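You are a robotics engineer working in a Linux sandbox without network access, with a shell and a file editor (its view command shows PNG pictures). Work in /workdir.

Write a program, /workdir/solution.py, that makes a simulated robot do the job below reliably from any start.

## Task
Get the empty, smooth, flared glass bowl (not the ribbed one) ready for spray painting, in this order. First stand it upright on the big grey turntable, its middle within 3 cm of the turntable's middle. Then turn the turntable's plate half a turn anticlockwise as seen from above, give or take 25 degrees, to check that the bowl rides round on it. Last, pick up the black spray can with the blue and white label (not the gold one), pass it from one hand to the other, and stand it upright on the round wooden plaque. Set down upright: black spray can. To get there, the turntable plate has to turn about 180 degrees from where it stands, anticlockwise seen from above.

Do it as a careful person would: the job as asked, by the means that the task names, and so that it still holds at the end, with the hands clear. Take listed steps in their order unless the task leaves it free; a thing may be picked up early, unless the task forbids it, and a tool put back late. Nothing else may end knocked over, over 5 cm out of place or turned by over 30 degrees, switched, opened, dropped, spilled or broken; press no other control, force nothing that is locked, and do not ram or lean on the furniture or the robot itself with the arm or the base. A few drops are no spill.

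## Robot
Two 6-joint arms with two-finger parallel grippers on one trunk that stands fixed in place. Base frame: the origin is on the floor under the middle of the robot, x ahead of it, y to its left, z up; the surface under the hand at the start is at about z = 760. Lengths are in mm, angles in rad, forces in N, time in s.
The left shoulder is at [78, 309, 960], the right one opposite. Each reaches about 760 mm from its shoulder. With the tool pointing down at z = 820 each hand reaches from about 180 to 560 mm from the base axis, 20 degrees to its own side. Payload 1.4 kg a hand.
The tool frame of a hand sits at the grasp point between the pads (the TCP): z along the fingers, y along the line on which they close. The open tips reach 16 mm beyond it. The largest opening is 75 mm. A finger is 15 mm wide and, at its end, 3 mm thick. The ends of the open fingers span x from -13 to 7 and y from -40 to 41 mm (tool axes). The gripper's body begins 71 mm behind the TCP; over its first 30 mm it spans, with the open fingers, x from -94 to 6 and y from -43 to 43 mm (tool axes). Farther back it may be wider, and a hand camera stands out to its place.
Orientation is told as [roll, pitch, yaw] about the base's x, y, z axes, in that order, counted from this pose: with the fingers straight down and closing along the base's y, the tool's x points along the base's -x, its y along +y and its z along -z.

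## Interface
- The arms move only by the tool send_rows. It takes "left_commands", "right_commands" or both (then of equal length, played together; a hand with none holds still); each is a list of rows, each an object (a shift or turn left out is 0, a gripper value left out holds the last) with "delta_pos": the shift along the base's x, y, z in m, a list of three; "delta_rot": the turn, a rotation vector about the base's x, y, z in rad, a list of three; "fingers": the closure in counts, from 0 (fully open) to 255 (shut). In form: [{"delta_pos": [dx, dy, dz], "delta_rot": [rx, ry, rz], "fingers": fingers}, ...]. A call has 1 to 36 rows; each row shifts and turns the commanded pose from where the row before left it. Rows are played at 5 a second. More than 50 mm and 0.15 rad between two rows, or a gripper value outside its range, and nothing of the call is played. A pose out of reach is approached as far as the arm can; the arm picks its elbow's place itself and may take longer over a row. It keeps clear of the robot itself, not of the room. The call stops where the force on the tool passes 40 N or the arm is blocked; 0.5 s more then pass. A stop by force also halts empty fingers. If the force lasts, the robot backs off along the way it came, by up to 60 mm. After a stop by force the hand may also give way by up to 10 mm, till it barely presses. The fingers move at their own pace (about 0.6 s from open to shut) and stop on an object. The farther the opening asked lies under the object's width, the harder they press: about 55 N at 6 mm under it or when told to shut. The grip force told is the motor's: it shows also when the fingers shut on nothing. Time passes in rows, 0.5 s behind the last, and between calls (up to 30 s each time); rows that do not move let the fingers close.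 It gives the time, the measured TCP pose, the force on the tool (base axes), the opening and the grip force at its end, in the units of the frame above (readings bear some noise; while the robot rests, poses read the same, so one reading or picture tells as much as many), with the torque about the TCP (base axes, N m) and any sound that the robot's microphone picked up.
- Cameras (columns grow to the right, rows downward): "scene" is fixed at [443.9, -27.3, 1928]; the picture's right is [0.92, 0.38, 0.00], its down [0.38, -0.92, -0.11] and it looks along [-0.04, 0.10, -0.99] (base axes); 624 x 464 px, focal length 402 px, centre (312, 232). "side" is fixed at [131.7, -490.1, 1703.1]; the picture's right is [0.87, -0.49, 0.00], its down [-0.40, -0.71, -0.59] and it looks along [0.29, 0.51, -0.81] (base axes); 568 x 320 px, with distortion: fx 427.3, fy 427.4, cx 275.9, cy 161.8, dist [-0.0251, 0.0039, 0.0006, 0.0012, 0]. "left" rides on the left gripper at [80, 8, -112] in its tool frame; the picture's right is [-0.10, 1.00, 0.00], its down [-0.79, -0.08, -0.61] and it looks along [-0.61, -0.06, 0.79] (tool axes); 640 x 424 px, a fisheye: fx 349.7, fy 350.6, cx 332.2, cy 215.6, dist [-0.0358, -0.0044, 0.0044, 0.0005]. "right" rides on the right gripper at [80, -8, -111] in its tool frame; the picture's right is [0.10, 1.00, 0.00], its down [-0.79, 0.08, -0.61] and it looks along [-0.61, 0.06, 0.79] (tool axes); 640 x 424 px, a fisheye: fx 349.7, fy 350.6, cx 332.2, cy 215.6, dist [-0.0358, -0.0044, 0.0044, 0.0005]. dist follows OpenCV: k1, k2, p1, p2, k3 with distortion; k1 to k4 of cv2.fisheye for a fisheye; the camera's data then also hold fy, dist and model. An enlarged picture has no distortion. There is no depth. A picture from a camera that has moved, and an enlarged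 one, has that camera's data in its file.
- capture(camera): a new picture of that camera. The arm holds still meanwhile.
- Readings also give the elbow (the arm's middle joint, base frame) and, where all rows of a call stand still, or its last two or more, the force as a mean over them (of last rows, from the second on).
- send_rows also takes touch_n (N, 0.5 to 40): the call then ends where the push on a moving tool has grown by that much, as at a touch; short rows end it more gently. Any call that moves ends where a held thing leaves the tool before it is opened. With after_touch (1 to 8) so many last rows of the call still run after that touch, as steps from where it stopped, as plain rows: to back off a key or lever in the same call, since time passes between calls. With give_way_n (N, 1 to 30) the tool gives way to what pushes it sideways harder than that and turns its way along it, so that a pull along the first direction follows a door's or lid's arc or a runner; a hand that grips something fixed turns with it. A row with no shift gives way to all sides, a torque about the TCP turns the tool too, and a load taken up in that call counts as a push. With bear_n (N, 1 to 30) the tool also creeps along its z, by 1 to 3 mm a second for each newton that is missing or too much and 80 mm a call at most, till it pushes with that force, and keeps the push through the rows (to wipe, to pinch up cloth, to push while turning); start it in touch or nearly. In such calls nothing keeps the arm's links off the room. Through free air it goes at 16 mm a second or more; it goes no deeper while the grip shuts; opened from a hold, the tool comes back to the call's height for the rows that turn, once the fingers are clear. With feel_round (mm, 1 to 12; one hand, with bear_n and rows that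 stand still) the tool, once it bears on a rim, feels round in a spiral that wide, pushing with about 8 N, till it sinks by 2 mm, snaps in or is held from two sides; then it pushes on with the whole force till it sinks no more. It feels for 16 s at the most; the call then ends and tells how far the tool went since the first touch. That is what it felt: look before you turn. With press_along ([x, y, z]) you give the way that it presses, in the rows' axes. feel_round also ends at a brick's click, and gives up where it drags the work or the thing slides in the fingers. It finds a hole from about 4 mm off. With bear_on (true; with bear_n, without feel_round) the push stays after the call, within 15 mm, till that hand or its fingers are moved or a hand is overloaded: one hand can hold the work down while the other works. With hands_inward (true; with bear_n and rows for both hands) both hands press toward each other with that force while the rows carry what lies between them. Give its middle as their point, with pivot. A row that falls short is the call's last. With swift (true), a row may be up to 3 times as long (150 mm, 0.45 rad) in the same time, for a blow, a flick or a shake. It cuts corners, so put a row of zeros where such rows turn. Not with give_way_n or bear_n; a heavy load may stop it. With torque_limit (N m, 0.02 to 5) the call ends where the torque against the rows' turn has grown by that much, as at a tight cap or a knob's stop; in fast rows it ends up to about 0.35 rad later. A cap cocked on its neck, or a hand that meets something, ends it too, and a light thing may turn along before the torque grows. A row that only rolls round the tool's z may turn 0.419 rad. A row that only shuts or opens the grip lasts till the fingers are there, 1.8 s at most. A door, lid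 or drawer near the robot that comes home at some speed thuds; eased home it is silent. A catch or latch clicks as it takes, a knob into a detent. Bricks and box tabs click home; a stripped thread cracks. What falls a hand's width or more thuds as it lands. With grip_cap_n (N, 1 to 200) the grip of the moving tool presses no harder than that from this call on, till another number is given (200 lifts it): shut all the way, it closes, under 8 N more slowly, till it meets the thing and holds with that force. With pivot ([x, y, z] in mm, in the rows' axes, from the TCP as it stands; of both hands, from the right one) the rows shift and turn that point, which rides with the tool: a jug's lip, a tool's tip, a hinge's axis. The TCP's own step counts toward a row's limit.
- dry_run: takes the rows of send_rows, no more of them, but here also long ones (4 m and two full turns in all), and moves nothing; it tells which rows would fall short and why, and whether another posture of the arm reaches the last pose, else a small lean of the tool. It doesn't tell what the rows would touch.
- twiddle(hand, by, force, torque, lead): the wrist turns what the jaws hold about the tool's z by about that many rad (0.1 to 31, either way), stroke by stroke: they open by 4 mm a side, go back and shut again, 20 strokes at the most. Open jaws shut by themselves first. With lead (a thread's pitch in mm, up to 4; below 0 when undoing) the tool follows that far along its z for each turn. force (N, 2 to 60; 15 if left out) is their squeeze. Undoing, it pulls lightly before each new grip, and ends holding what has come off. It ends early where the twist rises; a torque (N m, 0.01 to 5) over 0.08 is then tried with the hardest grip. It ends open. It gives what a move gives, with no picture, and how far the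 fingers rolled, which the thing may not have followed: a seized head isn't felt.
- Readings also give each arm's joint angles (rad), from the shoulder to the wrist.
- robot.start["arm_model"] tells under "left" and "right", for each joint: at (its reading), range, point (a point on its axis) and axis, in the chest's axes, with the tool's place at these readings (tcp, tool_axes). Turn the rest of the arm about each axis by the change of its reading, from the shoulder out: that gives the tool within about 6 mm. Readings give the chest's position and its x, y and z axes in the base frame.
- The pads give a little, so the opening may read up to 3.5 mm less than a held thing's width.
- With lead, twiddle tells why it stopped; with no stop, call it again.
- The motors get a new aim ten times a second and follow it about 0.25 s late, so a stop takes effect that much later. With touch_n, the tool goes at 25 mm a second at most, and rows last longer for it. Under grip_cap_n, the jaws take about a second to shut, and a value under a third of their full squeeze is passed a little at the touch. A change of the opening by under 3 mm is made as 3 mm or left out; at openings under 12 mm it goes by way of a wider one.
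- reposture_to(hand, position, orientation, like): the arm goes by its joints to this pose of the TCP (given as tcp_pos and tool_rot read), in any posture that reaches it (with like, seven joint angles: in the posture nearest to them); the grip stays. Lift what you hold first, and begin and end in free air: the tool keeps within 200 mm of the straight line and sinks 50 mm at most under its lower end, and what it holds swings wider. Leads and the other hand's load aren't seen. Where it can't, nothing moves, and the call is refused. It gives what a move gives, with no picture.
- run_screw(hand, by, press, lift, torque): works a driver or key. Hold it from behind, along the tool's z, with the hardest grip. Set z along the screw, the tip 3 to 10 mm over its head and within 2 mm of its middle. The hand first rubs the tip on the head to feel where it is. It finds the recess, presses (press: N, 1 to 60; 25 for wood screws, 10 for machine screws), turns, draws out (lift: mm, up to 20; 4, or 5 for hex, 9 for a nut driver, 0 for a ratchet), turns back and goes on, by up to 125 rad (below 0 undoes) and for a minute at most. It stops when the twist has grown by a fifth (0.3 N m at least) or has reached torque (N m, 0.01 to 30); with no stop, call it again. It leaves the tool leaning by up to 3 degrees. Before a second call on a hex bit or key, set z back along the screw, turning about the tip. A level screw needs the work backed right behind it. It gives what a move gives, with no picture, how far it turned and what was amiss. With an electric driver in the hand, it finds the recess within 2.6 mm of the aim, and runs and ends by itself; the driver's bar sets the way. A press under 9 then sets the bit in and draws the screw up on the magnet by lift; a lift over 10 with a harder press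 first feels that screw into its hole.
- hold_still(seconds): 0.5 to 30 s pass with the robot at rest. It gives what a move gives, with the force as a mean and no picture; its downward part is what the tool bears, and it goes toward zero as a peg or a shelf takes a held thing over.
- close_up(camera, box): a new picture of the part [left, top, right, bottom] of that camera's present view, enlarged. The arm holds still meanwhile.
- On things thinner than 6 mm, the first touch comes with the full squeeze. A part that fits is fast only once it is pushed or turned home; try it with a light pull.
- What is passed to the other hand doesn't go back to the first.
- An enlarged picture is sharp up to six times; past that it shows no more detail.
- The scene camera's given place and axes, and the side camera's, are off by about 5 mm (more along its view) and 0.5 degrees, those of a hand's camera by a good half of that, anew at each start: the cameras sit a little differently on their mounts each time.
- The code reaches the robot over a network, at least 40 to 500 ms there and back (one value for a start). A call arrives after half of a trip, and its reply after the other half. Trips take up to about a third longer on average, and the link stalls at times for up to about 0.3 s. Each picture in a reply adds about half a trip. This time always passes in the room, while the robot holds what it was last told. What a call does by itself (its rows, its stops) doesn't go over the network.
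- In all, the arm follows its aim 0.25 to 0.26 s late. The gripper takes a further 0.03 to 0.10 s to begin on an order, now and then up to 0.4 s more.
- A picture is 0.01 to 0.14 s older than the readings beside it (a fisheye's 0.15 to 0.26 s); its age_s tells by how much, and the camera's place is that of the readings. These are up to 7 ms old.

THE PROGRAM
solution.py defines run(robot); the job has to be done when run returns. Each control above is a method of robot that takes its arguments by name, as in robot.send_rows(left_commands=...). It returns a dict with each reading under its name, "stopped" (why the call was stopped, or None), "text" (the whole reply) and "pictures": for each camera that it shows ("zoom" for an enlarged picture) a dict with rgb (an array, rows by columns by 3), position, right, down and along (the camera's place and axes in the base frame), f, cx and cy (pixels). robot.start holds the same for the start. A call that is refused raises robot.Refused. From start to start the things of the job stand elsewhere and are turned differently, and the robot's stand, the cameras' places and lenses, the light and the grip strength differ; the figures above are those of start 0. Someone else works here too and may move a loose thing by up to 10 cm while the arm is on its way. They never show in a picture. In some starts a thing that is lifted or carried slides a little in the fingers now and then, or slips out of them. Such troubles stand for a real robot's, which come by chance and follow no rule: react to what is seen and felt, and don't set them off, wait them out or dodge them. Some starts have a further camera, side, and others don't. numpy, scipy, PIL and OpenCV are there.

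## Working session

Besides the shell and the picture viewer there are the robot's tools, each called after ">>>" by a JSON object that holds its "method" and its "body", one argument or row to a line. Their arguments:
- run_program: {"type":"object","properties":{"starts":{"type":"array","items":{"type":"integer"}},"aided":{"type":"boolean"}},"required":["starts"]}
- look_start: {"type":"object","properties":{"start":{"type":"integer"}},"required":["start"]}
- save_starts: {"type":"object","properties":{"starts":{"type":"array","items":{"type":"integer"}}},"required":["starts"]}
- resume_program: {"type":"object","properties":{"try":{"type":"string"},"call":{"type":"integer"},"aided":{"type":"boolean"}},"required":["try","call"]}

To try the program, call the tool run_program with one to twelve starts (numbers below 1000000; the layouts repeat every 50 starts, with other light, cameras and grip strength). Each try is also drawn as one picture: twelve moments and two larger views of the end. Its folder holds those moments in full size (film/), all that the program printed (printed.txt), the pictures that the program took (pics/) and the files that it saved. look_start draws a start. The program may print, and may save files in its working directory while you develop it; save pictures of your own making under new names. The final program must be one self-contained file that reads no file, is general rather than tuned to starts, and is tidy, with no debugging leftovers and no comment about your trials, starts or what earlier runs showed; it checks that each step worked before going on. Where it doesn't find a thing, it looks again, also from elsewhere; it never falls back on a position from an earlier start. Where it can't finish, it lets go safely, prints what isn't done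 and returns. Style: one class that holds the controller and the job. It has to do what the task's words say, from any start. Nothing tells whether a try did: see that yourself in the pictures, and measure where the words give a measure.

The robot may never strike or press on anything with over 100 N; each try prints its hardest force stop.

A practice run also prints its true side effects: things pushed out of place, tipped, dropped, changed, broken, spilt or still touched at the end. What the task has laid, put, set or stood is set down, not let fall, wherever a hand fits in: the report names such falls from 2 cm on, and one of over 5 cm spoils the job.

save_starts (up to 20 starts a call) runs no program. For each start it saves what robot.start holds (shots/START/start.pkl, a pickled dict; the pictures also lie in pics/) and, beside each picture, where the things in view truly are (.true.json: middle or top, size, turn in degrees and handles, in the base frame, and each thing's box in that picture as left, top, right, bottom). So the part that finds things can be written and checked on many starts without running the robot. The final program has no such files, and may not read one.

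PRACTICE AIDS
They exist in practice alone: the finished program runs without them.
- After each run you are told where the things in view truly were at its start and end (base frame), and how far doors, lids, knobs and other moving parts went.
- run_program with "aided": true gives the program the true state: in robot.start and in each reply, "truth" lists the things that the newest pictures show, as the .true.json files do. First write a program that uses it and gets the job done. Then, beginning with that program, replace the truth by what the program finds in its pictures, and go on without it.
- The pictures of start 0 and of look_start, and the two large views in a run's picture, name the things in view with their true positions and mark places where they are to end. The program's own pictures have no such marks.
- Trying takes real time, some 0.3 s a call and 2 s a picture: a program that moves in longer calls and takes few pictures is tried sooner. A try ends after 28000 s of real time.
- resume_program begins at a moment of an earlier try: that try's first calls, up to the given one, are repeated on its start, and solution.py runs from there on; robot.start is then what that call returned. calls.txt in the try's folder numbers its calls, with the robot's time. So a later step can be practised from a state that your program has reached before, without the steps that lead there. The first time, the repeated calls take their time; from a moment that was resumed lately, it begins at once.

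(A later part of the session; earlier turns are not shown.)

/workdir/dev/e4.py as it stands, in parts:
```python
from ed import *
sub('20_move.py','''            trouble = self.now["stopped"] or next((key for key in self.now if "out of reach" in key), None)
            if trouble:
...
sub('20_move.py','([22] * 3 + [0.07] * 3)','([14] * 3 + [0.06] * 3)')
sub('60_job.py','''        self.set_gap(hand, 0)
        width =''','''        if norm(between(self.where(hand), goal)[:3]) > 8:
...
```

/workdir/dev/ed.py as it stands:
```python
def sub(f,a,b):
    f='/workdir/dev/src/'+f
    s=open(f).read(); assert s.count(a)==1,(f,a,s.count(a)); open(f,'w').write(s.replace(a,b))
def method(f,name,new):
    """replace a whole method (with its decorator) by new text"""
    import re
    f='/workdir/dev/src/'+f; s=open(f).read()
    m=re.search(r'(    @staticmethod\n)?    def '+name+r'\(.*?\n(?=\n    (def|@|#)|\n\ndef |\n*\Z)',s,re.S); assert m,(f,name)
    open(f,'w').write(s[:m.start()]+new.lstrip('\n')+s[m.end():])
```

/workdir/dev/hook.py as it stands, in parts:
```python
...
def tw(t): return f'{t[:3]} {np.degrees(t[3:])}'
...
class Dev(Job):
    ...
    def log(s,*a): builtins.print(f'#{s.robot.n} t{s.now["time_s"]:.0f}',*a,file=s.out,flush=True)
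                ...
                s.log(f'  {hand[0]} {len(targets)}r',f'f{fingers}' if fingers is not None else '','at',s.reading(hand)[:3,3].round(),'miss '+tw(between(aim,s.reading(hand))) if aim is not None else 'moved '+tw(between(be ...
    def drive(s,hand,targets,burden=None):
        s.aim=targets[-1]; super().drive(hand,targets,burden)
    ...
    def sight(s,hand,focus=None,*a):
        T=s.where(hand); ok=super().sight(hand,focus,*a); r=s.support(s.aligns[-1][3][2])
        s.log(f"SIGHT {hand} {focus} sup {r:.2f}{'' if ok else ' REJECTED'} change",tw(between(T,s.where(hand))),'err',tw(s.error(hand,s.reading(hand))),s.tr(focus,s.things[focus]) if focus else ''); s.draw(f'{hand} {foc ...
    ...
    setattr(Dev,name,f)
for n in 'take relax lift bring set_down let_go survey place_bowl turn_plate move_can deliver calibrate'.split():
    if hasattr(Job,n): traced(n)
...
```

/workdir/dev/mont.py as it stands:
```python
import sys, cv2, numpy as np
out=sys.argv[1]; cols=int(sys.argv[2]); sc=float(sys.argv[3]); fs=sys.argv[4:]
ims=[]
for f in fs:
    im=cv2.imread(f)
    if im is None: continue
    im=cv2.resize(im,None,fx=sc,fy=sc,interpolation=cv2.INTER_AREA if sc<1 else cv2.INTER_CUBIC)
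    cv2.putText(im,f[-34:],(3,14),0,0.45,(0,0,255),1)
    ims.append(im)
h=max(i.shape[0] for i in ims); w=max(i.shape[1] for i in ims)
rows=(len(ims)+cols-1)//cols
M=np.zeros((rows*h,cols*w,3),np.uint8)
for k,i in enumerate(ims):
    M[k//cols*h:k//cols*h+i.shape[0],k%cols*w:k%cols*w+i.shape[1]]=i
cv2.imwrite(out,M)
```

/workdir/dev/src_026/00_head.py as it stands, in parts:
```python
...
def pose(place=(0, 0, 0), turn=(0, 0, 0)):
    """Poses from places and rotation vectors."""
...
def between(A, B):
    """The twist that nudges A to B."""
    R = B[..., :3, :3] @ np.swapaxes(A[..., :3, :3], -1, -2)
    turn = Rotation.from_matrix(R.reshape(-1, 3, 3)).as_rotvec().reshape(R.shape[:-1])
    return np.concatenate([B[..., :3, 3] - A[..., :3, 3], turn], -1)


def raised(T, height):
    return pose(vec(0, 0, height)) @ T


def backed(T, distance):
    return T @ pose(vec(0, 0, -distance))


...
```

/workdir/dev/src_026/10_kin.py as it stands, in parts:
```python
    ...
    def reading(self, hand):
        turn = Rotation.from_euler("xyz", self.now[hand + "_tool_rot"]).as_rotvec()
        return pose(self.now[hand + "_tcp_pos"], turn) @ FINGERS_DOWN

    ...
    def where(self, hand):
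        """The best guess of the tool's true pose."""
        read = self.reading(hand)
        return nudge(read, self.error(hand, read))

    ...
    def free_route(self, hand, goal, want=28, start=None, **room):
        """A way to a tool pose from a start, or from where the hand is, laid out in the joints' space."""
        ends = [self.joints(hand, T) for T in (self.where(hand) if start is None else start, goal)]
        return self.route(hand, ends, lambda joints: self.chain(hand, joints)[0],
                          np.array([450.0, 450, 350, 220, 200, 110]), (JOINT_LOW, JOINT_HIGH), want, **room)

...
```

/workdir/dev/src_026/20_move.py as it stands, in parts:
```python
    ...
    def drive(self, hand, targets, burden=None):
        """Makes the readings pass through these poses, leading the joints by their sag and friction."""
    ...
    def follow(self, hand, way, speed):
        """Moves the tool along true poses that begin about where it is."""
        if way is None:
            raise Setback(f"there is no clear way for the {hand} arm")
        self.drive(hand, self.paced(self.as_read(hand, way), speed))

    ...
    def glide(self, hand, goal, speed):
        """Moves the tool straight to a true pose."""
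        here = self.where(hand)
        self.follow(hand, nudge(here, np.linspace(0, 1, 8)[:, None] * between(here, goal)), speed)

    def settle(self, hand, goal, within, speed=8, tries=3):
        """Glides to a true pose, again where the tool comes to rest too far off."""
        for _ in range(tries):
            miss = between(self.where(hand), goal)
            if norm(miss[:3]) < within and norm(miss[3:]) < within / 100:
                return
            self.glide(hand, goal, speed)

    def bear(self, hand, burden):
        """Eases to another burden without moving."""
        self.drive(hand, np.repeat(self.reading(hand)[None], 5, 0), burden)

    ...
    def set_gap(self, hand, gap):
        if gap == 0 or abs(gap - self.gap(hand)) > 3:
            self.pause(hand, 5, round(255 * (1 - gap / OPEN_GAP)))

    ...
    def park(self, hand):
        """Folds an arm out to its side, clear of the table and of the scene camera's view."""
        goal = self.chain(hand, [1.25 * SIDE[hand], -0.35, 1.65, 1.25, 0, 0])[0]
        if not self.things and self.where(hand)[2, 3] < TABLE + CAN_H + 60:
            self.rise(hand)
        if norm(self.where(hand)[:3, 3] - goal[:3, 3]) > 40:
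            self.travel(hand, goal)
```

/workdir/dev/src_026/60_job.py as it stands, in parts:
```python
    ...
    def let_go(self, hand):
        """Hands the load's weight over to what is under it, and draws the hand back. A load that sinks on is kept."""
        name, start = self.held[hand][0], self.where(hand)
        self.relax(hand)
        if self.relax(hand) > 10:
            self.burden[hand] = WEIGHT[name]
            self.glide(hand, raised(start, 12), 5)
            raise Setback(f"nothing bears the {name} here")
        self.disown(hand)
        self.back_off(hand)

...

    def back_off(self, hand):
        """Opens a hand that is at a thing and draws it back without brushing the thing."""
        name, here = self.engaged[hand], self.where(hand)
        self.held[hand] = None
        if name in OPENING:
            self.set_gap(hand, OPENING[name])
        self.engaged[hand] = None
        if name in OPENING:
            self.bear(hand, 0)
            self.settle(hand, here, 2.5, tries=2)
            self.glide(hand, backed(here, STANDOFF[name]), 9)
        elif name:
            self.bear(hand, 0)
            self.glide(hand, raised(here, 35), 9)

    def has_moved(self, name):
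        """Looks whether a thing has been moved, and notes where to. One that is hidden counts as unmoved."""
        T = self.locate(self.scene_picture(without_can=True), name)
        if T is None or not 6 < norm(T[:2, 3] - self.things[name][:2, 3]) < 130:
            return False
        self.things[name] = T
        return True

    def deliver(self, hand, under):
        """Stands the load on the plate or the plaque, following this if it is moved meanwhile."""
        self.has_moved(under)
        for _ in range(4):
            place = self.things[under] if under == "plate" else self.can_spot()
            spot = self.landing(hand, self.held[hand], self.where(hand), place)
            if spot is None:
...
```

```bash
cd /workdir; for r in 027_start120 027_start118; do echo $r; grep '   r ' runs/$r/log.txt | sed -n '1,62p' | cut -c1-130; done
```

```text
027_start120
#3 t9   r 9r  at [ 272. -163. 1084.] miss [ 0.2 -0.6  0.4] [ 0.  -0.3 -0. ] B0.0/-0.0 F [2. 1. 0.] w 74.9  
#4 t14   r 20r  at [ 136. -533. 1108.] miss [-1.3  1.6  0.4] [ 0.1  0.5 -0.2] B0.0/1.2 F [2. 0. 1.] w 74.9  
#19 t45   r 22r  at [ 473. -231.  945.] miss [-0.9 -0.2 -1.9] [-0.2  0.3 -0. ] B0.0/0.8 F [-0. -0.  2.] w 74.9  
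#22 t52   r 30r  at [ 462. -155.  886.] miss [-0.1 -0.2 -0.4] [0.2 0.1 0.1] B0.0/0.9 F [-4. -3. -0.] w 74.9  
#23 t54   r 6r  at [ 473. -124.  890.] moved [11.1 30.8  4.2] [-11.5  -0.9  23.2] B0.0/0.3 F [-2. -2.  0.] w 74.9  
#26 t63   r 33r  at [ 140. -530. 1108.] miss [-0.   0.2 -0. ] [-0.3 -0.1 -0. ] B0.0/-0.8 F [ 1. -0. -1.] w 74.9  
#27 t65   r 5r f65 at [ 141. -530. 1108.] moved [0.1 0.  0.1] [ 0. -0. -0.] B0.0/-0.8 F [ 1. -0. -1.] w 56.0  
#28 t72   r 32r  at [549.  -2. 904.] miss [1.3 0.9 3.4] [ 0.1 -0.7 -0. ] B0.0/-0.2 F [-2. -2.  0.] w 56.0  
#31 t75   r 9r  at [564.   2. 876.] miss [-1.3 -0.7 -2. ] [-0.   0.3 -0. ] B0.0/0.1 F [-5. -2.  0.] w 56.0  
#34 t77   r 1r  at [569.   2. 878.] miss [1.4 0.6 0.3] [-0.1 -0.1 -0.1] B0.0/-0.1 F [-5. -3.  1.] w 56.0  
#35 t80   r 11r  at [595.   7. 844.] miss [ 0.5 -1.2  1.3] [-0.1 -0.2 -0.2] B0.0/0.3 F [-7. -4.  1.] w 56.0  
#38 t83   r 5r f255 at [594.   6. 843.] moved [-0.6 -0.4 -0.7] [-0.3  0.2  0.2] B0.0/0.5 F [-5. -3.  1.] w 4.2  
#39 t85   r 7r  at [595.   9. 845.] miss [0.8 2.1 1.5] [ 0.2 -0.4  0.2] B4.7/4.4 F [ 1.  0. -3.] w 4.2  
#40 t88   r 11r  at [590.   6. 856.] miss [ -3.7  -0.  -11.6] [-0.5  1.1  0.1] B4.7/4.7 F [-8. -5. -5.] w 4.2  
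#41 t91   r 10r  at [592.   5. 858.] miss [-1.9 -1.6 -9.3] [-0.5  0.9 -0. ] B4.7/4.8 F [ 5.  3. -4.] w 4.2  
#42 t92   r 4r  at [593.   6. 860.] miss [-1.5 -0.1 -7. ] [-0.4  0.5  0.2] B4.7/4.5 F [ 6.  3. -3.] w 4.2  
#45 t95   r 3r  at [591.   6. 862.] miss [-2.8 -1.  -5.9] [-0.3  0.5  0. ] B4.7/4.4 F [-1. -1. -3.] w 4.2  
#46 t96   r 3r  at [594.   8. 868.] miss [0.2 0.9 0. ] [-0.1 -0.1  0.1] B4.7/4.4 F [ 3.  1. -2.] w 4.2  
#49 t100   r 12r  at [640. -36. 890.] miss [-2.5 -0.1  0.6] [-0.2 -0.   0.1] B4.7/4.2 F [-5. -3. -3.] w 4.2  
#52 t104   r 13r  at [ 631. -114.  887.] miss [-1.3 -0.1 -8.6] [-0.2  1.   0. ] B4.7/4.7 F [-1.  0. -4.] w 4.2  
#55 t109   r 14r  at [ 598. -206.  886.] miss [-1.6  0.6 -7.7] [-0.3  0.6 -0.2] B4.7/4.2 F [-3. -1. -4.] w 4.2  
#60 t112   r 3r  at [ 599. -205.  886.] miss [-2.4  0.9  2.9] [-0.3  0.   0. ] B4.7/4.6 F [-4. -0. -2.] w 4.2  
#61 t114   r 3r  at [ 600. -206.  880.] miss [-1.1  0.6 -2.8] [-0.1  0.3  0.1] B4.7/4.5 F [ 1. -1. -3.] w 4.2  
#62 t115   r 3r  at [ 600. -206.  879.] miss [-1.6  0.7 -3.2] [-0.1  0.5  0.1] B4.7/4.7 F [-1.  0. -3.] w 4.2  
#63 t117   r 10r  at [ 598. -204.  873.] miss [-1.5  1.2  1.7] [ 0.  -0.1  0.1] B4.7/4.4 F [-0.  0. -2.] w 4.2  
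#64 t119   r 5r  at [ 596. -206.  871.] moved [-1.8 -1.3 -1.8] [-0.2  0.4 -0. ] B0.0/0.3 F [ 4.  0. -1.] w 4.2  
#65 t121   r 5r  at [ 596. -205.  870.] moved [-0.3  0.2 -0.7] [-0.   0.1  0.1] B0.0/0.1 F [ 1.  0. -1.] w 4.2  
#66 t123   r 5r f65 at [ 596. -205.  870.] moved [0.  0.3 0. ] [0. 0. 0.] B0.0/0.1 F [ 1.  0. -1.] w 56.0  
#67 t124   r 5r  at [ 596. -205.  870.] miss [ 0.  -0.1  0. ] [0. 0. 0.] B0.0/0.1 F [-1. -0.  0.] w 56.0  
#68 t128   r 14r  at [ 554. -216.  927.] miss [ 1.6  1.1 -3.2] [-0.1  0.3 -0.3] B0.0/-0.2 F [4. 0. 0.] w 56.0  
#69 t133   r 25r  at [ 139. -528. 1106.] miss [-0.3  1.8 -1.5] [-0.2  0.  -0.1] B0.0/-0.7 F [ 1.  0. -3.] w 56.0  
#76 t138   r 5r f255 at [ 138. -527. 1108.] moved [-1.1  1.2  1.1] [-0.2 -0.1 -0.2] B0.0/-0.5 F [ 1.  1. -1.] w 0.0  
#77 t145   r 29r  at [ 578. -136.  832.] miss [-0.1  1.2 -0.1] [-0.1 -0.1  0.1] B0.0/0.1 F [-2. -1.  2.] w 0.0  
#80 t148   r 9r  at [ 578. -136.  805.] miss [-0.3  1.  -0.1] [0.1 0.1 0.1] B0.0/0.3 F [-6. -3.  4.] w 0.0  
#81 t151   r 8r  at [ 580. -138.  798.] miss [ 1.3 -0.5  2.6] [ 0.1 -0.3  0.2] B0.0/0.0 F [-5. -1.  3.] w 0.0  
#82 t152   r 5r  at [ 580. -136.  797.] miss [ 0.6  1.9 -1.2] [-0.1  0.1  0.1] B-4.0/-3.6 F [-5. -2.  6.] w 0.0  
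#83 t159   r 30r  at [ 571. -226.  797.] miss [ 1.1  0.4 -0.4] [-0.1 -0.7 -0.4] B-4.0/-5.3 F [-4.  1.  4.] w 0.0  
#84 t164   r 21r  at [ 602. -278.  798.] moved [ 31.  -51.4   0.7] [-0.1  0.1 30.3] B-4.0/-4.0 F [-9.  4.  5.] w 0.0  
#85 t165   r 5r  at [ 601. -278.  799.] miss [-1.2  0.2  1.2] [0.5 0.5 0.3] B0.0/-0.4 F [-6.  2.  0.] w 0.0  
#86 t168   r 9r  at [ 601. -275.  827.] miss [-1.   2.6 -5.2] [0.5 0.8 0. ] B0.0/-0.6 F [13. -4. -3.] w 0.0  
#87 t175   r 30r  at [ 138. -529. 1108.] miss [ 0.1 -0.4 -0.2] [-0.1 -0.3  0.1] B0.0/-1.0 F [ 2. -2.  4.] w 0.0  
#94 t179   r 5r f255 at [ 137. -529. 1108.] moved [-0.3  0.1 -0.2] [ 0.1  0.1 -0.1] B0.0/-0.8 F [ 2. -1.  1.] w 0.0  
#95 t187   r 30r  at [ 700. -130.  958.] miss [-2.8 -0.9 -2.7] [-0.3  0.5  0.2] B0.0/0.2 F [-6. -2.  1.] w 0.0  
#96 t190   r 13r  at [ 580. -136.  826.] moved [-119.6   -6.1 -132.3] [29.7 22.8 -3.6] B0.0/-0.1 F [ 4.  1. -2.] w 0.0  
#99 t193   r 8r  at [ 582. -138.  813.] miss [1.4 1.  7.5] [ 0.2 -0.8 -0. ] B0.0/0.1 F [-0.  0.  2.] w 0.0  
#100 t194   r 1r  at [ 580. -138.  804.] miss [-0.1  0.4 -0.9] [ 0.1 -0.2  0. ] B0.0/-0.3 F [-3. -1.  2.] w 0.0  
#101 t196   r 8r  at [ 582. -139.  798.] miss [ 1.9 -0.3  2.3] [ 0.4 -0.5  0. ] B0.0/-0.4 F [-6. -1.  3.] w 0.0  
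#102 t198   r 5r  at [ 583. -139.  797.] miss [ 0.6  0.2 -0.8] [0.  0.1 0.1] B-4.0/-4.2 F [-4. -1.  4.] w 0.0  
#103 t205   r 30r  at [ 573. -227.  797.] miss [ 1.8  0.1 -0.5] [-0.1 -0.7 -0.4] B-4.0/-5.3 F [-3.  1.  4.] w 0.0  
#104 t209   r 21r  at [ 602. -278.  798.] moved [ 29.4 -50.4   0.9] [-0.3  0.4 30.4] B-4.0/-3.6 F [-7.  4.  5.] w 0.0  
#105 t211   r 5r  at [ 601. -277.  801.] miss [-0.8  1.1  3.1] [1.  0.2 0.4] B0.0/-0.9 F [-9.  2.  2.] w 0.0  
#106 t214   r 9r  at [ 600. -276.  825.] miss [-2.2  1.7 -7.9] [ 0.4  0.8 -0. ] B0.0/-0.7 F [-0.  0. -1.] w 0.0  
#107 t220   r 29r  at [ 140. -531. 1119.] miss [ 2.3 -1.5 10.6] [-1.4  0.3  0.5] B0.0/1.0 F [-0. -0. -1.] w 0.0  
#114 t225   r 5r f255 at [ 140. -531. 1119.] moved [-0.2 -0.1  0. ] [0. 0. 0.] B0.0/1.0 F [ 0. -0.  0.] w 0.0  
#115 t232   r 30r  at [608. -98. 922.] miss [ 1.3 -1.1 12.3] [ 0.7 -0.2  1.1] B0.0/2.4 F [-11.  -4.  -3.] w 0.0  
#116 t235   r 14r  at [ 614. -106.  846.] moved [  5.8  -8.1 -75.7] [-20.7  -9.6 -41.8] B0.0/0.1 F [-5. -4.  1.] w 0.0  
#119 t239   r 10r  at [ 617. -104.  814.] miss [ 4.7 -0.3  5.7] [ 0.4 -0.9  0.4] B0.0/-0.3 F [-7. -5.  2.] w 0.0  
#120 t240   r 1r  at [ 612. -106.  807.] miss [-0.1 -1.5 -2. ] [-0.2  0.2 -0.4] B0.0/-0.0 F [6. 4. 0.] w 0.0  
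#121 t242   r 8r  at [ 613. -104.  802.] miss [0.4 0.5 3.1] [-0.1 -0.5 -0.2] B0.0/-0.8 F [2. 0. 2.] w 0.0  
#122 t244   r 5r  at [ 613. -102.  800.] miss [ 0.1  1.  -1.6] [-0.2 -0.3  0.3] B-4.0/-5.9 F [-2. -1.  5.] w 0.0  
#123 t249   r 25r  at [ 576. -157.  801.] miss [ 0.4 -4.3  1.6] [-0.2  0.7  0.8] B-4.0/-2.7 F [4. 2. 0.] w 0.0  
#124 t251   r 5r  at [ 577. -156.  802.] miss [0.5 0.3 1.3] [ 0.2 -0.1  0.3] B0.0/1.4 F [ 1.  1. -3.] w 0.0  
027_start118
#3 t9   r 9r  at [ 256. -189. 1074.] miss [-0.8  0.1  0.4] [ 0.1 -0.2 -0.1] B0.0/0.1 F [ 0.  1. -2.] w 75.1  
#4 t14   r 19r  at [ 137. -534. 1107.] miss [-0.6  0.3 -0.5] [-0.   0.3 -0.1] B0.0/0.7 F [ 0.  0. -2.] w 75.1  
#18 t45   r 20r  at [ 309. -196.  936.] miss [-0.1  1.4  1.7] [ 0.2 -0.2 -0.1] B0.0/0.6 F [ 1. -2. -1.] w 75.1  
#21 t50   r 12r  at [ 279.  -14. 1004.] miss [ 0.1 -1.3 -2.8] [-0.5  0.   0. ] B0.0/-0.1 F [-2. -3. -2.] w 75.1  
#24 t58   r 26r  at [ 145. -527. 1105.] miss [ 0.5  1.5 -0.3] [-0.2 -0.   0.2] B0.0/-0.4 F [ 3. -1.  1.] w 75.1  
#25 t60   r 5r f65 at [ 145. -527. 1105.] moved [-0.1  0.1  0.2] [-0.1 -0.   0.1] B0.0/-0.4 F [ 1.  1. -1.] w 56.0  
#26 t67   r 30r  at [522. -47. 896.] miss [ 0.4 -1.5  1.3] [ 0.1 -0.  -0.1] B0.0/0.6 F [-3. -2. -0.] w 56.0  
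#29 t69   r 1r  at [518. -42. 896.] miss [-1.2  1.4 -4.8] [-0.   0.5  0.1] B0.0/0.0 F [ 2.  0. -1.] w 56.0  
#30 t70   r 1r  at [519. -44. 898.] miss [-0.4 -1.2 -2.4] [-0.3  0.3 -0.2] B0.0/-0.0 F [ 3.  0. -1.] w 56.0  
#31 t73   r 9r  at [528. -27. 882.] miss [ 0.1 -0.1  5.5] [ 0.4 -0.3 -0.1] B0.0/-0.1 F [-5. -2. -1.] w 56.0  
#34 t75   r 1r  at [529. -28. 877.] miss [ 0.3 -0.4 -0.9] [ 0.  -0.1  0. ] B0.0/-0.4 F [-6. -2.  0.] w 56.0  
#35 t78   r 11r  at [542.  -3. 844.] miss [-0.5  0.8  1.9] [ 0.1  0.  -0.1] B0.0/-0.2 F [-5. -3.  1.] w 56.0  
#38 t82   r 5r f255 at [542.  -3. 842.] moved [ 0.1 -0.1 -1.4] [-0.6  0.2 -0.2] B0.0/1.0 F [-5. -3.  1.] w 4.1  
#39 t84   r 7r  at [543.  -3. 844.] miss [ 1.7 -0.5  1.4] [ 0.3 -0.4  0.1] B4.7/4.5 F [-8. -3. -3.] w 4.1  
#40 t87   r 11r  at [540.  -4. 860.] miss [-1.7 -0.9 -6.3] [-0.3  0.7  0.1] B4.7/4.5 F [-1. -0. -3.] w 4.1  
#41 t89   r 4r  at [540.  -3. 861.] miss [-1.9 -0.4 -5. ] [-0.3  0.7  0.2] B4.7/4.8 F [-4. -0. -4.] w 4.1  
#44 t92   r 3r  at [539.  -6. 860.] miss [-1.5 -1.5 -8.1] [-0.3  0.9 -0.2] B4.7/4.5 F [ 4.  1. -5.] w 4.1  
#45 t94   r 4r  at [539.  -6. 861.] miss [-1.6 -1.4 -7.4] [-0.4  0.9  0. ] B4.7/4.7 F [ 3.  1. -3.] w 4.1  
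#46 t95   r 3r  at [540.  -5. 862.] miss [-0.3 -0.7 -6. ] [-0.2  0.4 -0. ] B4.7/4.4 F [ 8.  3. -4.] w 4.1  
#49 t100   r 13r  at [496. -59. 867.] miss [-1.4  1.6 -4.9] [-0.3  0.8  0.4] B4.7/5.0 F [ 2.  0. -4.] w 4.1  
#52 t105   r 13r  at [ 457. -112.  879.] miss [-1.9  1.  -2.5] [-0.4  0.5  0.4] B4.7/5.1 F [ 0. -1. -4.] w 4.1  
#55 t109   r 11r  at [ 446. -168.  888.] miss [-2.4 -0.3 -1.2] [-0.1  0.3 -0. ] B4.7/4.7 F [ 0.  2. -3.] w 4.1  
#58 t114   r 12r  at [ 505. -238.  891.] miss [-1.   0.5 -0.2] [ 0.   0.1 -0. ] B4.7/4.7 F [-5.  2. -4.] w 4.1  
#61 t119   r 11r  at [ 566. -297.  899.] miss [-1.4  0.7  2.1] [-0.1 -0.   0. ] B4.7/4.9 F [-8.  3. -4.] w 4.1  
#66 t124   r 8r  at [ 571. -297.  880.] miss [ 0.6 -0.1  0.6] [-0.2 -0.  -0. ] B4.7/5.3 F [-0. -0. -1.] w 4.1  
#67 t127   r 10r  at [ 572. -297.  869.] miss [ 1.1 -0.4  2.4] [ 0.1 -0.3 -0. ] B4.7/5.0 F [ 1.  0. -1.] w 4.1  
#68 t129   r 5r  at [ 572. -297.  869.] moved [-0.6  0.7 -0.8] [-0.3  0.1  0.3] B0.0/0.4 F [ 5. -1. -1.] w 4.1  
#69 t131   r 5r  at [ 571. -297.  868.] moved [-0.1  0.  -0.3] [-0.1 -0.1 -0. ] B0.0/-0.0 F [ 1. -1.  1.] w 4.1  
#70 t133   r 5r f65 at [ 571. -297.  868.] moved [-0.1  0.   0. ] [0. 0. 0.] B0.0/-0.0 F [-0. -0. -0.] w 56.0  
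#71 t135   r 5r  at [ 571. -297.  868.] miss [ 0.  -0.1  0. ] [0. 0. 0.] B0.0/-0.0 F [-0. -0.  0.] w 56.0  
#72 t139   r 14r  at [ 539. -326.  925.] miss [-1.4  1.8 -3.9] [ 0.1  1.1 -0.2] B0.0/1.1 F [-0.  1. -3.] w 56.0  
#73 t144   r 22r  at [ 145. -524. 1107.] miss [-1.   0.8  1.2] [-0.1 -0.1 -0.1] B0.0/-0.2 F [ 2.  2. -3.] w 56.0  
#80 t150   r 5r f255 at [ 145. -524. 1107.] moved [-0.4  0.3 -0.4] [ 0.   0.1 -0.3] B0.0/-0.2 F [ 0. -0.  1.] w 0.0  
#81 t157   r 28r  at [ 518. -217.  829.] miss [-1.9 -0.5 -0.4] [ 0.   0.1 -0. ] B0.0/0.2 F [-0. -1.  1.] w 0.0  
#84 t161   r 9r  at [ 520. -215.  801.] miss [-1.2  0.4 -0.6] [0.1 0.3 0.2] B0.0/0.5 F [-3. -1.  2.] w 0.0  
#85 t164   r 8r  at [ 524. -214.  795.] miss [2.7 1.1 3.5] [ 0.3 -0.8  0.1] B0.0/-0.1 F [-3. -0.  3.] w 0.0  
#86 t165   r 5r  at [ 524. -214.  794.] miss [ 0.2  0.  -0.8] [-0.3  0.1 -0.3] B-4.0/-3.8 F [-1. -1.  6.] w 0.0  
#87 t172   r 30r  at [ 532. -303.  796.] miss [-0.1  0.   1.1] [-0.1 -0.3 -0.1] B-4.0/-4.5 F [-2.  2.  5.] w 0.0  
#88 t177   r 21r  at [ 575. -345.  798.] moved [ 43.4 -41.5   2.3] [ 0.5 -0.7 30.2] B-4.0/-4.1 F [-9.  6.  6.] w 0.0  
#89 t179   r 5r  at [ 576. -343.  799.] miss [0.5 1.5 1.1] [ 1.1 -0.3 -0. ] B0.0/-1.6 F [ 5. -4.  2.] w 0.0  
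#90 t182   r 9r  at [ 572. -344.  826.] miss [-3.3  1.  -6.8] [-0.1  0.8  0.2] B0.0/-0.5 F [ 1.  1. -2.] w 0.0  
#91 t188   r 26r  at [ 144. -522. 1107.] miss [-0.3  1.   1.3] [-0.2  0.1 -0.2] B0.0/-0.3 F [ 3. -2.  3.] w 0.0  
#98 t194   r 5r f255 at [ 144. -522. 1107.] moved [-0.2  0.1 -0.2] [ 0.   0.1 -0. ] B0.0/-0.3 F [ 3. -2.  2.] w 0.0  
#99 t200   r 26r  at [ 520. -215.  827.] miss [-1.5  0.2  0.4] [-0.1  0.  -0.3] B0.0/0.4 F [-4. -1.  2.] w 0.0  
#102 t204   r 9r  at [ 521. -215.  802.] miss [-0.6  0.3 -0. ] [0.1 0.3 0. ] B0.0/0.8 F [-2.  0.  2.] w 0.0  
#103 t207   r 8r  at [ 524. -214.  795.] miss [2.2 1.2 3.7] [ 0.5 -0.8  0.1] B0.0/0.1 F [-0.  0.  3.] w 0.0  
#104 t209   r 7r  at [ 524. -214.  795.] miss [ 0.5  0.1 -0.7] [-0.1 -0.2  0.2] B-4.0/-4.3 F [-2.  1.  2.] w 0.0  
#105 t216   r 30r  at [ 533. -303.  796.] miss [ 0.3 -0.3  1.3] [-0.2 -0.6  0.2] B-4.0/-4.6 F [-2.  3.  5.] w 0.0  
#106 t220   r 21r  at [ 576. -345.  798.] moved [ 43.8 -41.4   2.5] [ 0.6 -0.3 29.8] B-4.0/-4.0 F [-5.  4.  5.] w 0.0  
#107 t222   r 5r  at [ 577. -344.  800.] miss [0.5 0.5 1.1] [ 0.4 -0.2  0.2] B0.0/-0.7 F [10. -5. -1.] w 0.0  
#108 t225   r 9r  at [ 572. -343.  825.] miss [-4.3  1.6 -8.3] [0.6 1.  0.1] B0.0/-0.4 F [ 1.  1. -2.] w 0.0  
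#109 t232   r 30r  at [ 246. -562. 1150.] miss [ 4.1 -4.  11.5] [-1.7 -0.1  0.3] B0.0/-0.2 F [1. 1. 0.] w 0.0  
#110 t234   r 6r  at [ 147. -522. 1112.] moved [-99.   39.8 -38.3] [  9.1  10.7 -22.3] B0.0/-0.1 F [ 0. -1. -1.] w 0.0  
#117 t240   r 5r f255 at [ 146. -522. 1112.] moved [-0.2  0.1 -0.1] [ 0.  -0.1  0.1] B0.0/-0.1 F [ 1. -1.  1.] w 0.0  
#118 t246   r 25r  at [ 553. -327.  830.] miss [-2.1  0.4 -0.9] [ 0.4  0.4 -0.3] B0.0/0.5 F [-1. -0.  2.] w 0.0  
#121 t250   r 9r  at [ 553. -325.  800.] miss [-3.3  0.4 -1.2] [ 0.5  0.7 -0. ] B0.0/0.4 F [-3.  1.  3.] w 0.0  
#122 t251   r 1r  at [ 554. -326.  800.] miss [-1.6 -0.1 -2.1] [ 0.2  0.3 -0.3] B0.0/0.4 F [-3. -0.  1.] w 0.0  
#123 t254   r 8r  at [ 561. -327.  798.] miss [ 5.1 -1.1  6.6] [-0.5 -1.1 -0. ] B0.0/0.2 F [-2. -1.  4.] w 0.0  
#124 t255   r 5r  at [ 562. -328.  798.] miss [ 1.2 -1.8 -0.7] [-0.3 -0.2 -0.2] B-4.0/-4.0 F [-1. -0.  6.] w 0.0  
#125 t260   r 21r  at [ 600. -351.  799.] miss [0.7 1.6 2.8] [ 0.2 -0.2 -0.2] B-4.0/-4.3 F [-6.  2.  5.] w 0.0  
#126 t262   r 5r  at [ 600. -350.  800.] miss [0.3 0.4 1.6] [ 0.6 -0.   0.5] B0.0/-0.9 F [ 5. -1.  1.] w 0.0  
#127 t265   r 9r  at [ 597. -350.  826.] miss [-3.3  1.6 -7.7] [0.2 1.3 0.1] B0.0/0.1 F [ 1. -0. -2.] w 0.0  
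```

```bash
cd /workdir; sed -n '110,275p' dev/src/30_vision.py; cat dev/ed.py
```

```text
    def agreement(self, field, pixels, normal):
        """How well the edges at these pixels run across the normals, and how strong they are."""
        c, s = np.moveaxis(self.sample(field, pixels), -1, 0)
        nx, ny = np.moveaxis(normal, -1, 0)
        return c * (nx * nx - ny * ny) + 2 * s * nx * ny, np.hypot(c, s)

    def align(self, pic, outline, pivot, spread, seeds=1500):
        """Lays an outline on a picture's edges by a twist about a pivot, of this prior covariance.

        Returns the twist, its information matrix, and for each point whether it found an edge
        (nan where it is out of sight)."""
        root = np.linalg.cholesky(spread)
        spacing = np.median(norm(np.diff(outline[:, :3], axis=0), axis=1))
        open_view = (~pic["hidden"]).astype(np.float32)
        pixels, _, scale = self.drawn(pic, outline, pivot, np.zeros((1, 6)))
        weight = np.minimum(scale[0] * spacing / 12, 1) * (self.sample(open_view, pixels[0]) > 0.9)
        every = max(1, len(outline) // 130)
        z = self.rng.normal(size=(seeds, 6))
        pixels, normal, _ = self.drawn(pic, outline[::every], pivot, z @ root.T)
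        broad = self.agreement(10 * cv2.GaussianBlur(pic["edges"], (0, 0), 4), pixels, normal)[0]
        z = np.vstack([z[np.argsort(0.25 * (z * z).sum(1) - every * broad @ weight[::every])[:6]], np.zeros(6)])
        fine = 1.75 * cv2.GaussianBlur(pic["edges"], (0, 0), 0.7)
        for reach in (6, 5, 4, 4, 3, 3, 2.5, 2, 2, 1.5, 1.5, 1.2, 1.2):
            offsets, step = np.linspace(-2.5 * reach, 2.5 * reach, int(5 * reach) + 3, retstep=True)
            pixels, normal, _ = self.drawn(pic, outline, pivot, z @ root.T)
            across, strength = self.agreement(fine, pixels[:, :, None] + offsets[:, None] * normal[:, :, None],
                                              normal[:, :, None])
            response = 4 * np.maximum(across - 0.75 * strength, 0) * np.exp(-0.5 * (offsets / reach) ** 2) * step
            total = response.sum(-1)
            trust = total / (total + 0.3) * weight / reach ** 2
            slopes = np.stack([((self.drawn(pic, outline, pivot, z @ root.T + 0.01 * column)[0] - pixels)
                                * normal).sum(-1) / 0.01 for column in root.T], -1)
            information = np.einsum("mni,mn,mnj->mij", slopes, trust, slopes)
            pull = np.einsum("mni,mn->mi", slopes, trust * (response @ offsets) / (total + 1e-6)) - z
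            z = z + np.linalg.solve(information + np.eye(6), pull[..., None])[..., 0]
        found = np.minimum(total / 0.9, 1)
        best = np.argmax(found @ weight - 0.5 * (z * z).sum(1))
        shown = self.sample(open_view, pixels[best]) > 0.9
        return z[best] @ root.T, inv(root).T @ information[best] @ inv(root), np.where(shown, found[best], np.nan)

    @staticmethod
    def support(found):
        """The share of an outline's visible points that lie on edges; 0 when too few are visible."""
        shown = ~np.isnan(found)
        return float(found[shown].mean()) if shown.sum() >= max(12, 0.15 * len(found)) else 0.0

    # ------------------------------------------------------------------ the hand cameras

    def fit_mount(self, hand, raw):
        """Finds how a hand's camera sits on its mount from the open fingers in its picture."""
        pic = self.picture(raw, inv(self.reading(hand)) @ self.picture(raw)["camera"])
        pic["edges"], pic["hidden"] = self.edges(raw["rgb"]), np.zeros(raw["rgb"].shape[:2], bool)
        finger = np.array([(-33, 37.5, -24), (-15, 37.5, 1), (-2, 37.5, 15), (6, 40, 15), (6, 45, -10), (6, 61, -48)])
        outline = np.vstack([self.polyline(finger * [1, side, 1], 2.5) for side in (1, -1)])
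        twist, _, found = self.align(pic, outline, pic["eye"], np.diag([2.0] * 3 + [0.004] * 3) ** 2, 300)
        self.mount[hand] = nudge(pic["camera"], -twist * (self.support(found) > 0.4))

    def hand_picture(self, hand):
        """A new picture from a hand's camera, with the hand's own gripper masked."""
        self.pause(hand, 1)
        T = self.where(hand)
        pic = self.picture(self.robot.capture(camera=hand)["pictures"][hand], T @ self.mount[hand])
        g = self.gap(hand) / 2
        finger = np.array([(6, g, 16), (-6, g, 16), (6, g + 3, 16), (6, g + 10, -20), (6, g + 26, -50),
                           (6, g + 26, -70), (6, g, -70), (-50, g, -40), (-97, g, -55), (-97, g + 26, -60)])
        palm = list(itertools.product((8, -97), (-48, 0, 48), (-62, -90)))
        own = np.zeros(pic["rgb"].shape[:2], np.uint8)
        for part in (finger, finger * [1, -1, 1], palm):
            cv2.fillConvexPoly(own, cv2.convexHull(self.project(pic, carry(T, part)).astype(np.int32)), 1)
        grey = pic["rgb"].mean(-1)
        dark = (cv2.dilate(own, np.ones((13, 13))) > 0) & (grey < 1.6 * np.median(grey[own > 0]) + 25)
        lens = norm(np.moveaxis(np.indices(grey.shape), 0, -1) - [pic["cy"], pic["cx"]], axis=-1) > 340
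        pic["hidden"] = (cv2.dilate((own | dark).astype(np.uint8), np.ones((7, 7))) > 0) | lens
        pic["edges"] = self.edges(pic["rgb"], pic["hidden"])
        pic["tool"] = T
        return pic

    def sight(self, hand, focus=None, at_most=60):
        """Corrects a hand's pose, by at most so many mm, from what its camera shows and most from the focus.

        Returns whether the focus, or else everything, was found about where it is thought to be."""
        pic = self.hand_picture(hand)
        T, read = pic["tool"], self.reading(hand)
        carried = [load[0] for load in self.held.values() if load]
        names = [name for name in WORK if name in self.things and (name == focus or name not in carried)]
        parts = {name: self.outline(name, self.things[name], pic["eye"]) for name in names}
        spread = self.error(hand, read, True)[1] + np.diag([3.0] * 3 + [0.008] * 3) ** 2
        twist, information, found = self.align(pic, np.vstack(list(parts.values())), T[:3, 3], 1.5 * spread)
        noise = inv(information + np.diag([0.02] * 3 + [5.0] * 3) ** 2)
        better = nudge(T, -twist)
        if focus:
            pic = self.picture(pic, better @ self.mount[hand])
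            loose = inv(inv(noise) + inv(spread)) + np.diag([5.0] * 3 + [0.012] * 3) ** 2
            twist, information, found = self.align(pic, self.outline(focus, self.things[focus], pic["eye"]),
                                                   better[:3, 3], loose, 300)
            noise = inv(information + inv(noise + np.diag([5.0] * 3 + [0.012] * 3) ** 2))
            better = nudge(better, -twist)
        change = between(T, better)
        if (self.support(found) < (0.43 if focus else 0.3) or norm(change[:3]) > at_most
                or change @ np.linalg.solve(spread + noise, change) > 30):
            return False
        noise += np.diag([0.7 if focus else 2.0] * 3 + [0.005] * 3) ** 2
        self.sightings[hand].append((self.joints(hand, read), between(read, better), noise))
        return True

    def sight_load(self, hand):
        """Measures how the held thing sits in the hand."""
        pic = self.hand_picture(hand)
        T, (name, before) = pic["tool"], self.held[hand]
        axes = np.kron(np.eye(2), T[:3, :3])
        seat = before
        for spread in (PLAY, PLAY / 3):
            twist, _, found = self.align(pic, self.outline(name, T @ seat, pic["eye"]), T[:3, 3],
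                                         axes @ np.diag(spread) ** 2 @ axes.T)
            seat = inv(T) @ nudge(T, twist) @ seat
        if self.support(found) > 0.3:
            idle_turn = wrap(heading_of(T @ before) - heading_of(T @ seat)) if name == "bowl" else 0
            self.held[hand] = (name, seat @ spin(idle_turn))

    def look_at(self, hand, places, unlike=None):
        """Takes a hand to a roomy pose from which its camera has a good view of these places."""
        joints = self.rng.uniform([-1.6, -0.5, 0.8, -0.5, -1.0, -1.7], [1.6, 1.1, 2.6, 1.4, 1.0, 1.7], (8000, 6))
        T = self.chain(hand, joints)[0]
        camera = T @ self.mount[hand]
        x, y, z = np.moveaxis(carry(inv(camera), places), -1, 0)
        shown = (z > 120) & (np.abs(x) < 0.7 * z) & (y < -0.08 * z) & (y > -0.5 * z)
        sights = unit(places - camera[:, None, :3, 3])
        worth = shown * np.clip(-sights[..., 2], 0, 0.75) * np.minimum(400 / norm(vec(x, y, z), axis=-1), 1.2)
        for middle, radius in zip(*self.arm_balls(OTHER[hand])):
            ahead = np.maximum(((places - middle) * sights).sum(-1, keepdims=True), 0)
            worth *= np.where(norm(places - ahead * sights - middle, axis=-1) > radius + 15, 1, 0.7)
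        worth = worth.sum(-1)
        if unlike is not None:
            worth *= np.minimum(norm(joints - self.joints(hand, unlike), axis=1) / 1.2, 1)
        best = np.argsort(-worth)[:400]
        best = best[(self.room(hand, T[best]) > 50) & (worth[best] > 0)]
        if not len(best):
            raise Setback(f"the {hand} hand finds no place to look from")
        self.travel(hand, T[best[0]], want=45)

    def calibrate(self, hand):
        """Lets a hand look over the table from two postures, to learn its joints' offsets."""
        marks = np.array([self.things[name][:3, 3] for name in WORK if name in self.things])
        for unlike in (False, True):
            self.look_at(hand, marks, self.where(hand) if unlike else None)
            self.sight(hand)
def sub(f,a,b):
    f='/workdir/dev/src/'+f
    s=open(f).read(); assert s.count(a)==1,(f,a,s.count(a)); open(f,'w').write(s.replace(a,b))
def method(f,name,new):
    """replace a whole method (with its decorator) by new text"""
    import re
    f='/workdir/dev/src/'+f; s=open(f).read()
    m=re.search(r'(    @staticmethod\n)?    def '+name+r'\(.*?\n(?=\n    (def|@|#)|\n\ndef |\n*\Z)',s,re.S); assert m,(f,name)
    open(f,'w').write(s[:m.start()]+new.lstrip('\n')+s[m.end():])
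```

```bash
cd /workdir; cat > dev/st6.py <<'EOF'
import sys,glob,re,numpy as np
np.set_printoptions(precision=1,suppress=True,linewidth=200)
def vs(l): return [np.array(x.split(),float) for x in re.findall(r'\[([-\d\. e]+)\]',l)]
for p in sys.argv[1:]:
  for f in sorted(glob.glob(f'/workdir/runs/{p}_*/log.txt')):
    out=[]
    for l in open(f):
        m=re.match(r'#(\d+) t\d+   ([lr]) (\d+)r',l)
        if m and 'miss' in l and int(m.group(3))>=18:
            at,miss,rot=vs(l)[:3]
            if abs(at[1])>480 and at[2]>1080 and at[0]<200 and (np.linalg.norm(miss)>6 or np.linalg.norm(rot)>1.3): out.append(f'#{m.group(1)}{m.group(2)} {np.linalg.norm(miss):.0f}mm {np.linalg.norm(rot):.1f}d')
    if out: print(f.split('/')[3],out)
EOF
python3 dev/st6.py 019 020 021 023 026 027
```

```text
019_start55 ['#62r 8mm 0.4d', '#103r 6mm 0.4d', '#122r 6mm 0.3d', '#141r 7mm 0.2d', '#214r 7mm 0.4d']
019_start66 ['#143r 12mm 1.4d', '#162r 12mm 1.1d']
020_start72 ['#61r 11mm 2.0d']
023_start55 ['#111r 7mm 0.3d', '#129r 8mm 0.3d', '#148r 7mm 0.2d', '#235r 8mm 0.3d']
027_start116 ['#136r 14mm 1.0d', '#155r 13mm 1.5d', '#173r 13mm 1.1d']
027_start118 ['#128r 11mm 1.6d', '#203r 9mm 1.3d', '#253r 10mm 1.3d']
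027_start120 ['#107r 11mm 1.5d', '#208r 10mm 1.2d', '#253r 11mm 1.4d', '#295r 10mm 1.3d', '#338r 11mm 1.4d', '#381r 11mm 1.4d', '#425r 13mm 1.4d']
027_start122 ['#111r 8mm 0.7d', '#130r 7mm 0.2d', '#149r 7mm 0.4d']
```

```bash
cd /workdir; python3 dev/mont.py tmp/m80.png 2 1 runs/032_start80/right.png runs/033_start80/right.png runs/028_start120/right.png runs/029_start120/right.png
```

```text
(no output)
```

View /workdir/tmp/m80.png

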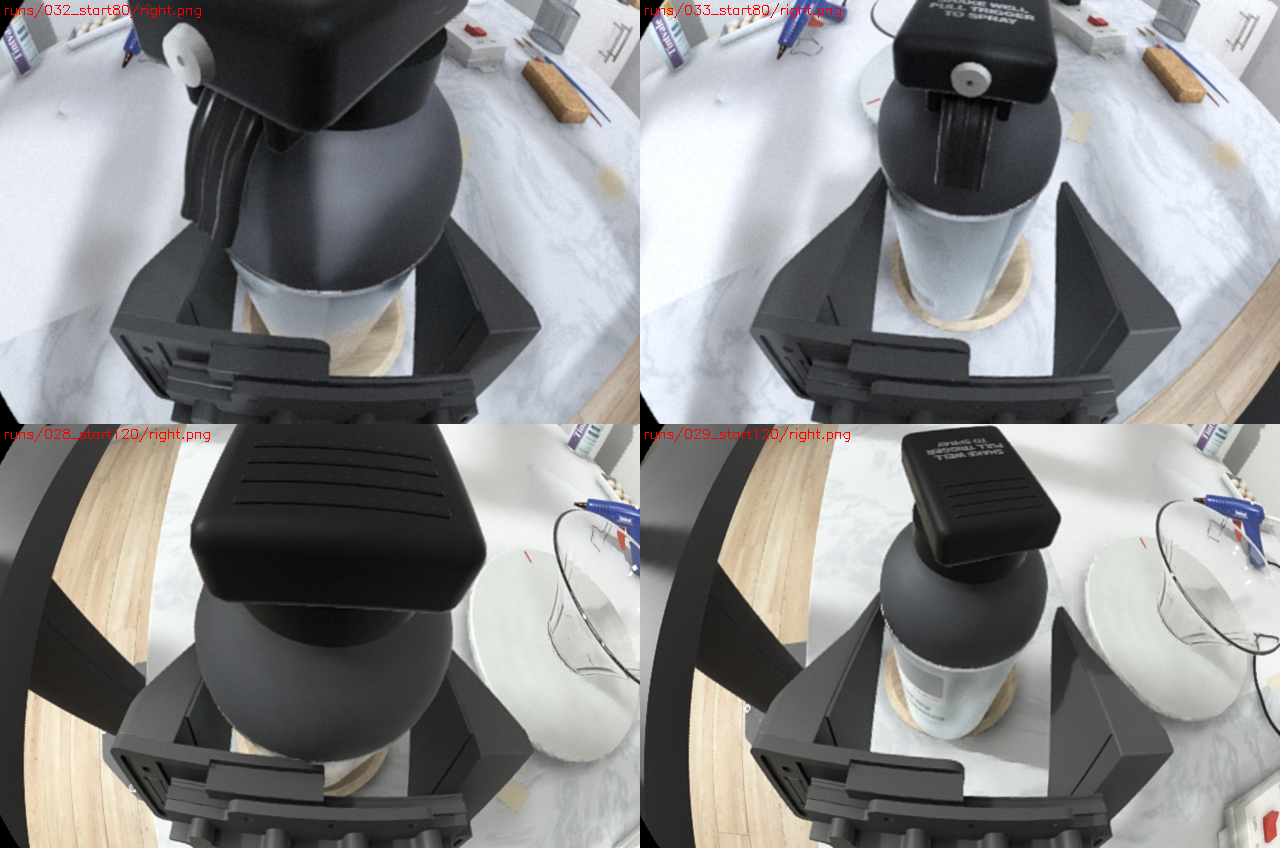

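```bash
cd /workdir/dev; cat > e31.py <<'EOF'
from ed import *
method('20_move.py','travel','''
    def anchor(self, hand, shift, turn):
        """Takes the reading of an empty hand at rest for its command, if the two are implausibly far apart."""
        if norm(between(self.reading(hand), self.command[hand]) / ([shift] * 3 + [turn] * 3)) > 1:
            self.command[hand] = self.reading(hand)

    def travel(self, hand, goal, **room):
        """Moves an empty hand round whatever is in its way."""
        self.anchor(hand, 30, 0.12)
        self.follow(hand, self.free_route(hand, goal, gap=self.gap(hand), **room), 32)
''')
sub('20_move.py','''            self.travel(hand, goal)
''','''            self.travel(hand, goal)
            self.anchor(hand, 11, 0.045)
''')
method('60_job.py','back_off','''
    def back_off(self, hand):
        """Opens a hand that is at a thing and draws it back without brushing the thing."""
        name, here = self.engaged[hand], self.where(hand)
        self.held[hand] = None
        if name in OPENING:
            self.set_gap(hand, OPENING[name])
        self.engaged[hand] = None
        if name:
            self.bear(hand, 0)
        if name == "can":
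            self.leave_can(hand, here)
        elif name == "bowl":
            self.settle(hand, here, 2.5, tries=2)
            self.glide(hand, backed(here, STANDOFF[name]), 9)
        elif name:
            self.glide(hand, raised(here, 35), 9)

    def leave_can(self, hand, start):
        """Draws open fingers back from the can in steps, keeping it midway between them by sight."""
        can = inv(start) @ self.things["can"]
        abreast = can[:3, 3] - (can[:3, 3] @ can[:3, 2]) * can[:3, 2]
        start = start @ pose((0, np.clip(abreast[1], -6, 6), 0))
        for depth in (0, 16):
            self.settle(hand, backed(start, depth), 4, speed=5, tries=1)
            self.sight(hand, "can", 9)
            self.settle(hand, backed(start, depth), 1.5, tries=2)
        self.glide(hand, backed(start, STANDOFF["can"]), 7)
''')
sub('../hook.py',"    def drive(s,hand","    def anchor(s,hand,a,b):\n        t=between(s.reading(hand),s.command[hand]); s.log(f'ANCHOR{a} {hand}',tw(t),f'{norm(t/([a]*3+[b]*3)):.2f}'); super().anchor(hand,a,b)\n    def drive(s,hand")
sub('../hook.py',"deliver calibrate'","deliver calibrate leave_can'")
EOF
python3 e31.py && python3 build.py hook.py && python3 -m py_compile ../solution.py; cat build.py
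```

```text
1620 lines
"""python3 dev/build.py [hook.py]  -> solution.py"""
import sys,glob
src=''.join(open(f).read() for f in sorted(glob.glob('/workdir/dev/src/*.py')))
for f in sys.argv[1:]: src+='\n\n'+open(f).read()
open('/workdir/solution.py','w').write(src)
compile(src,'solution.py','exec'); print(len(src.splitlines()),'lines')
```

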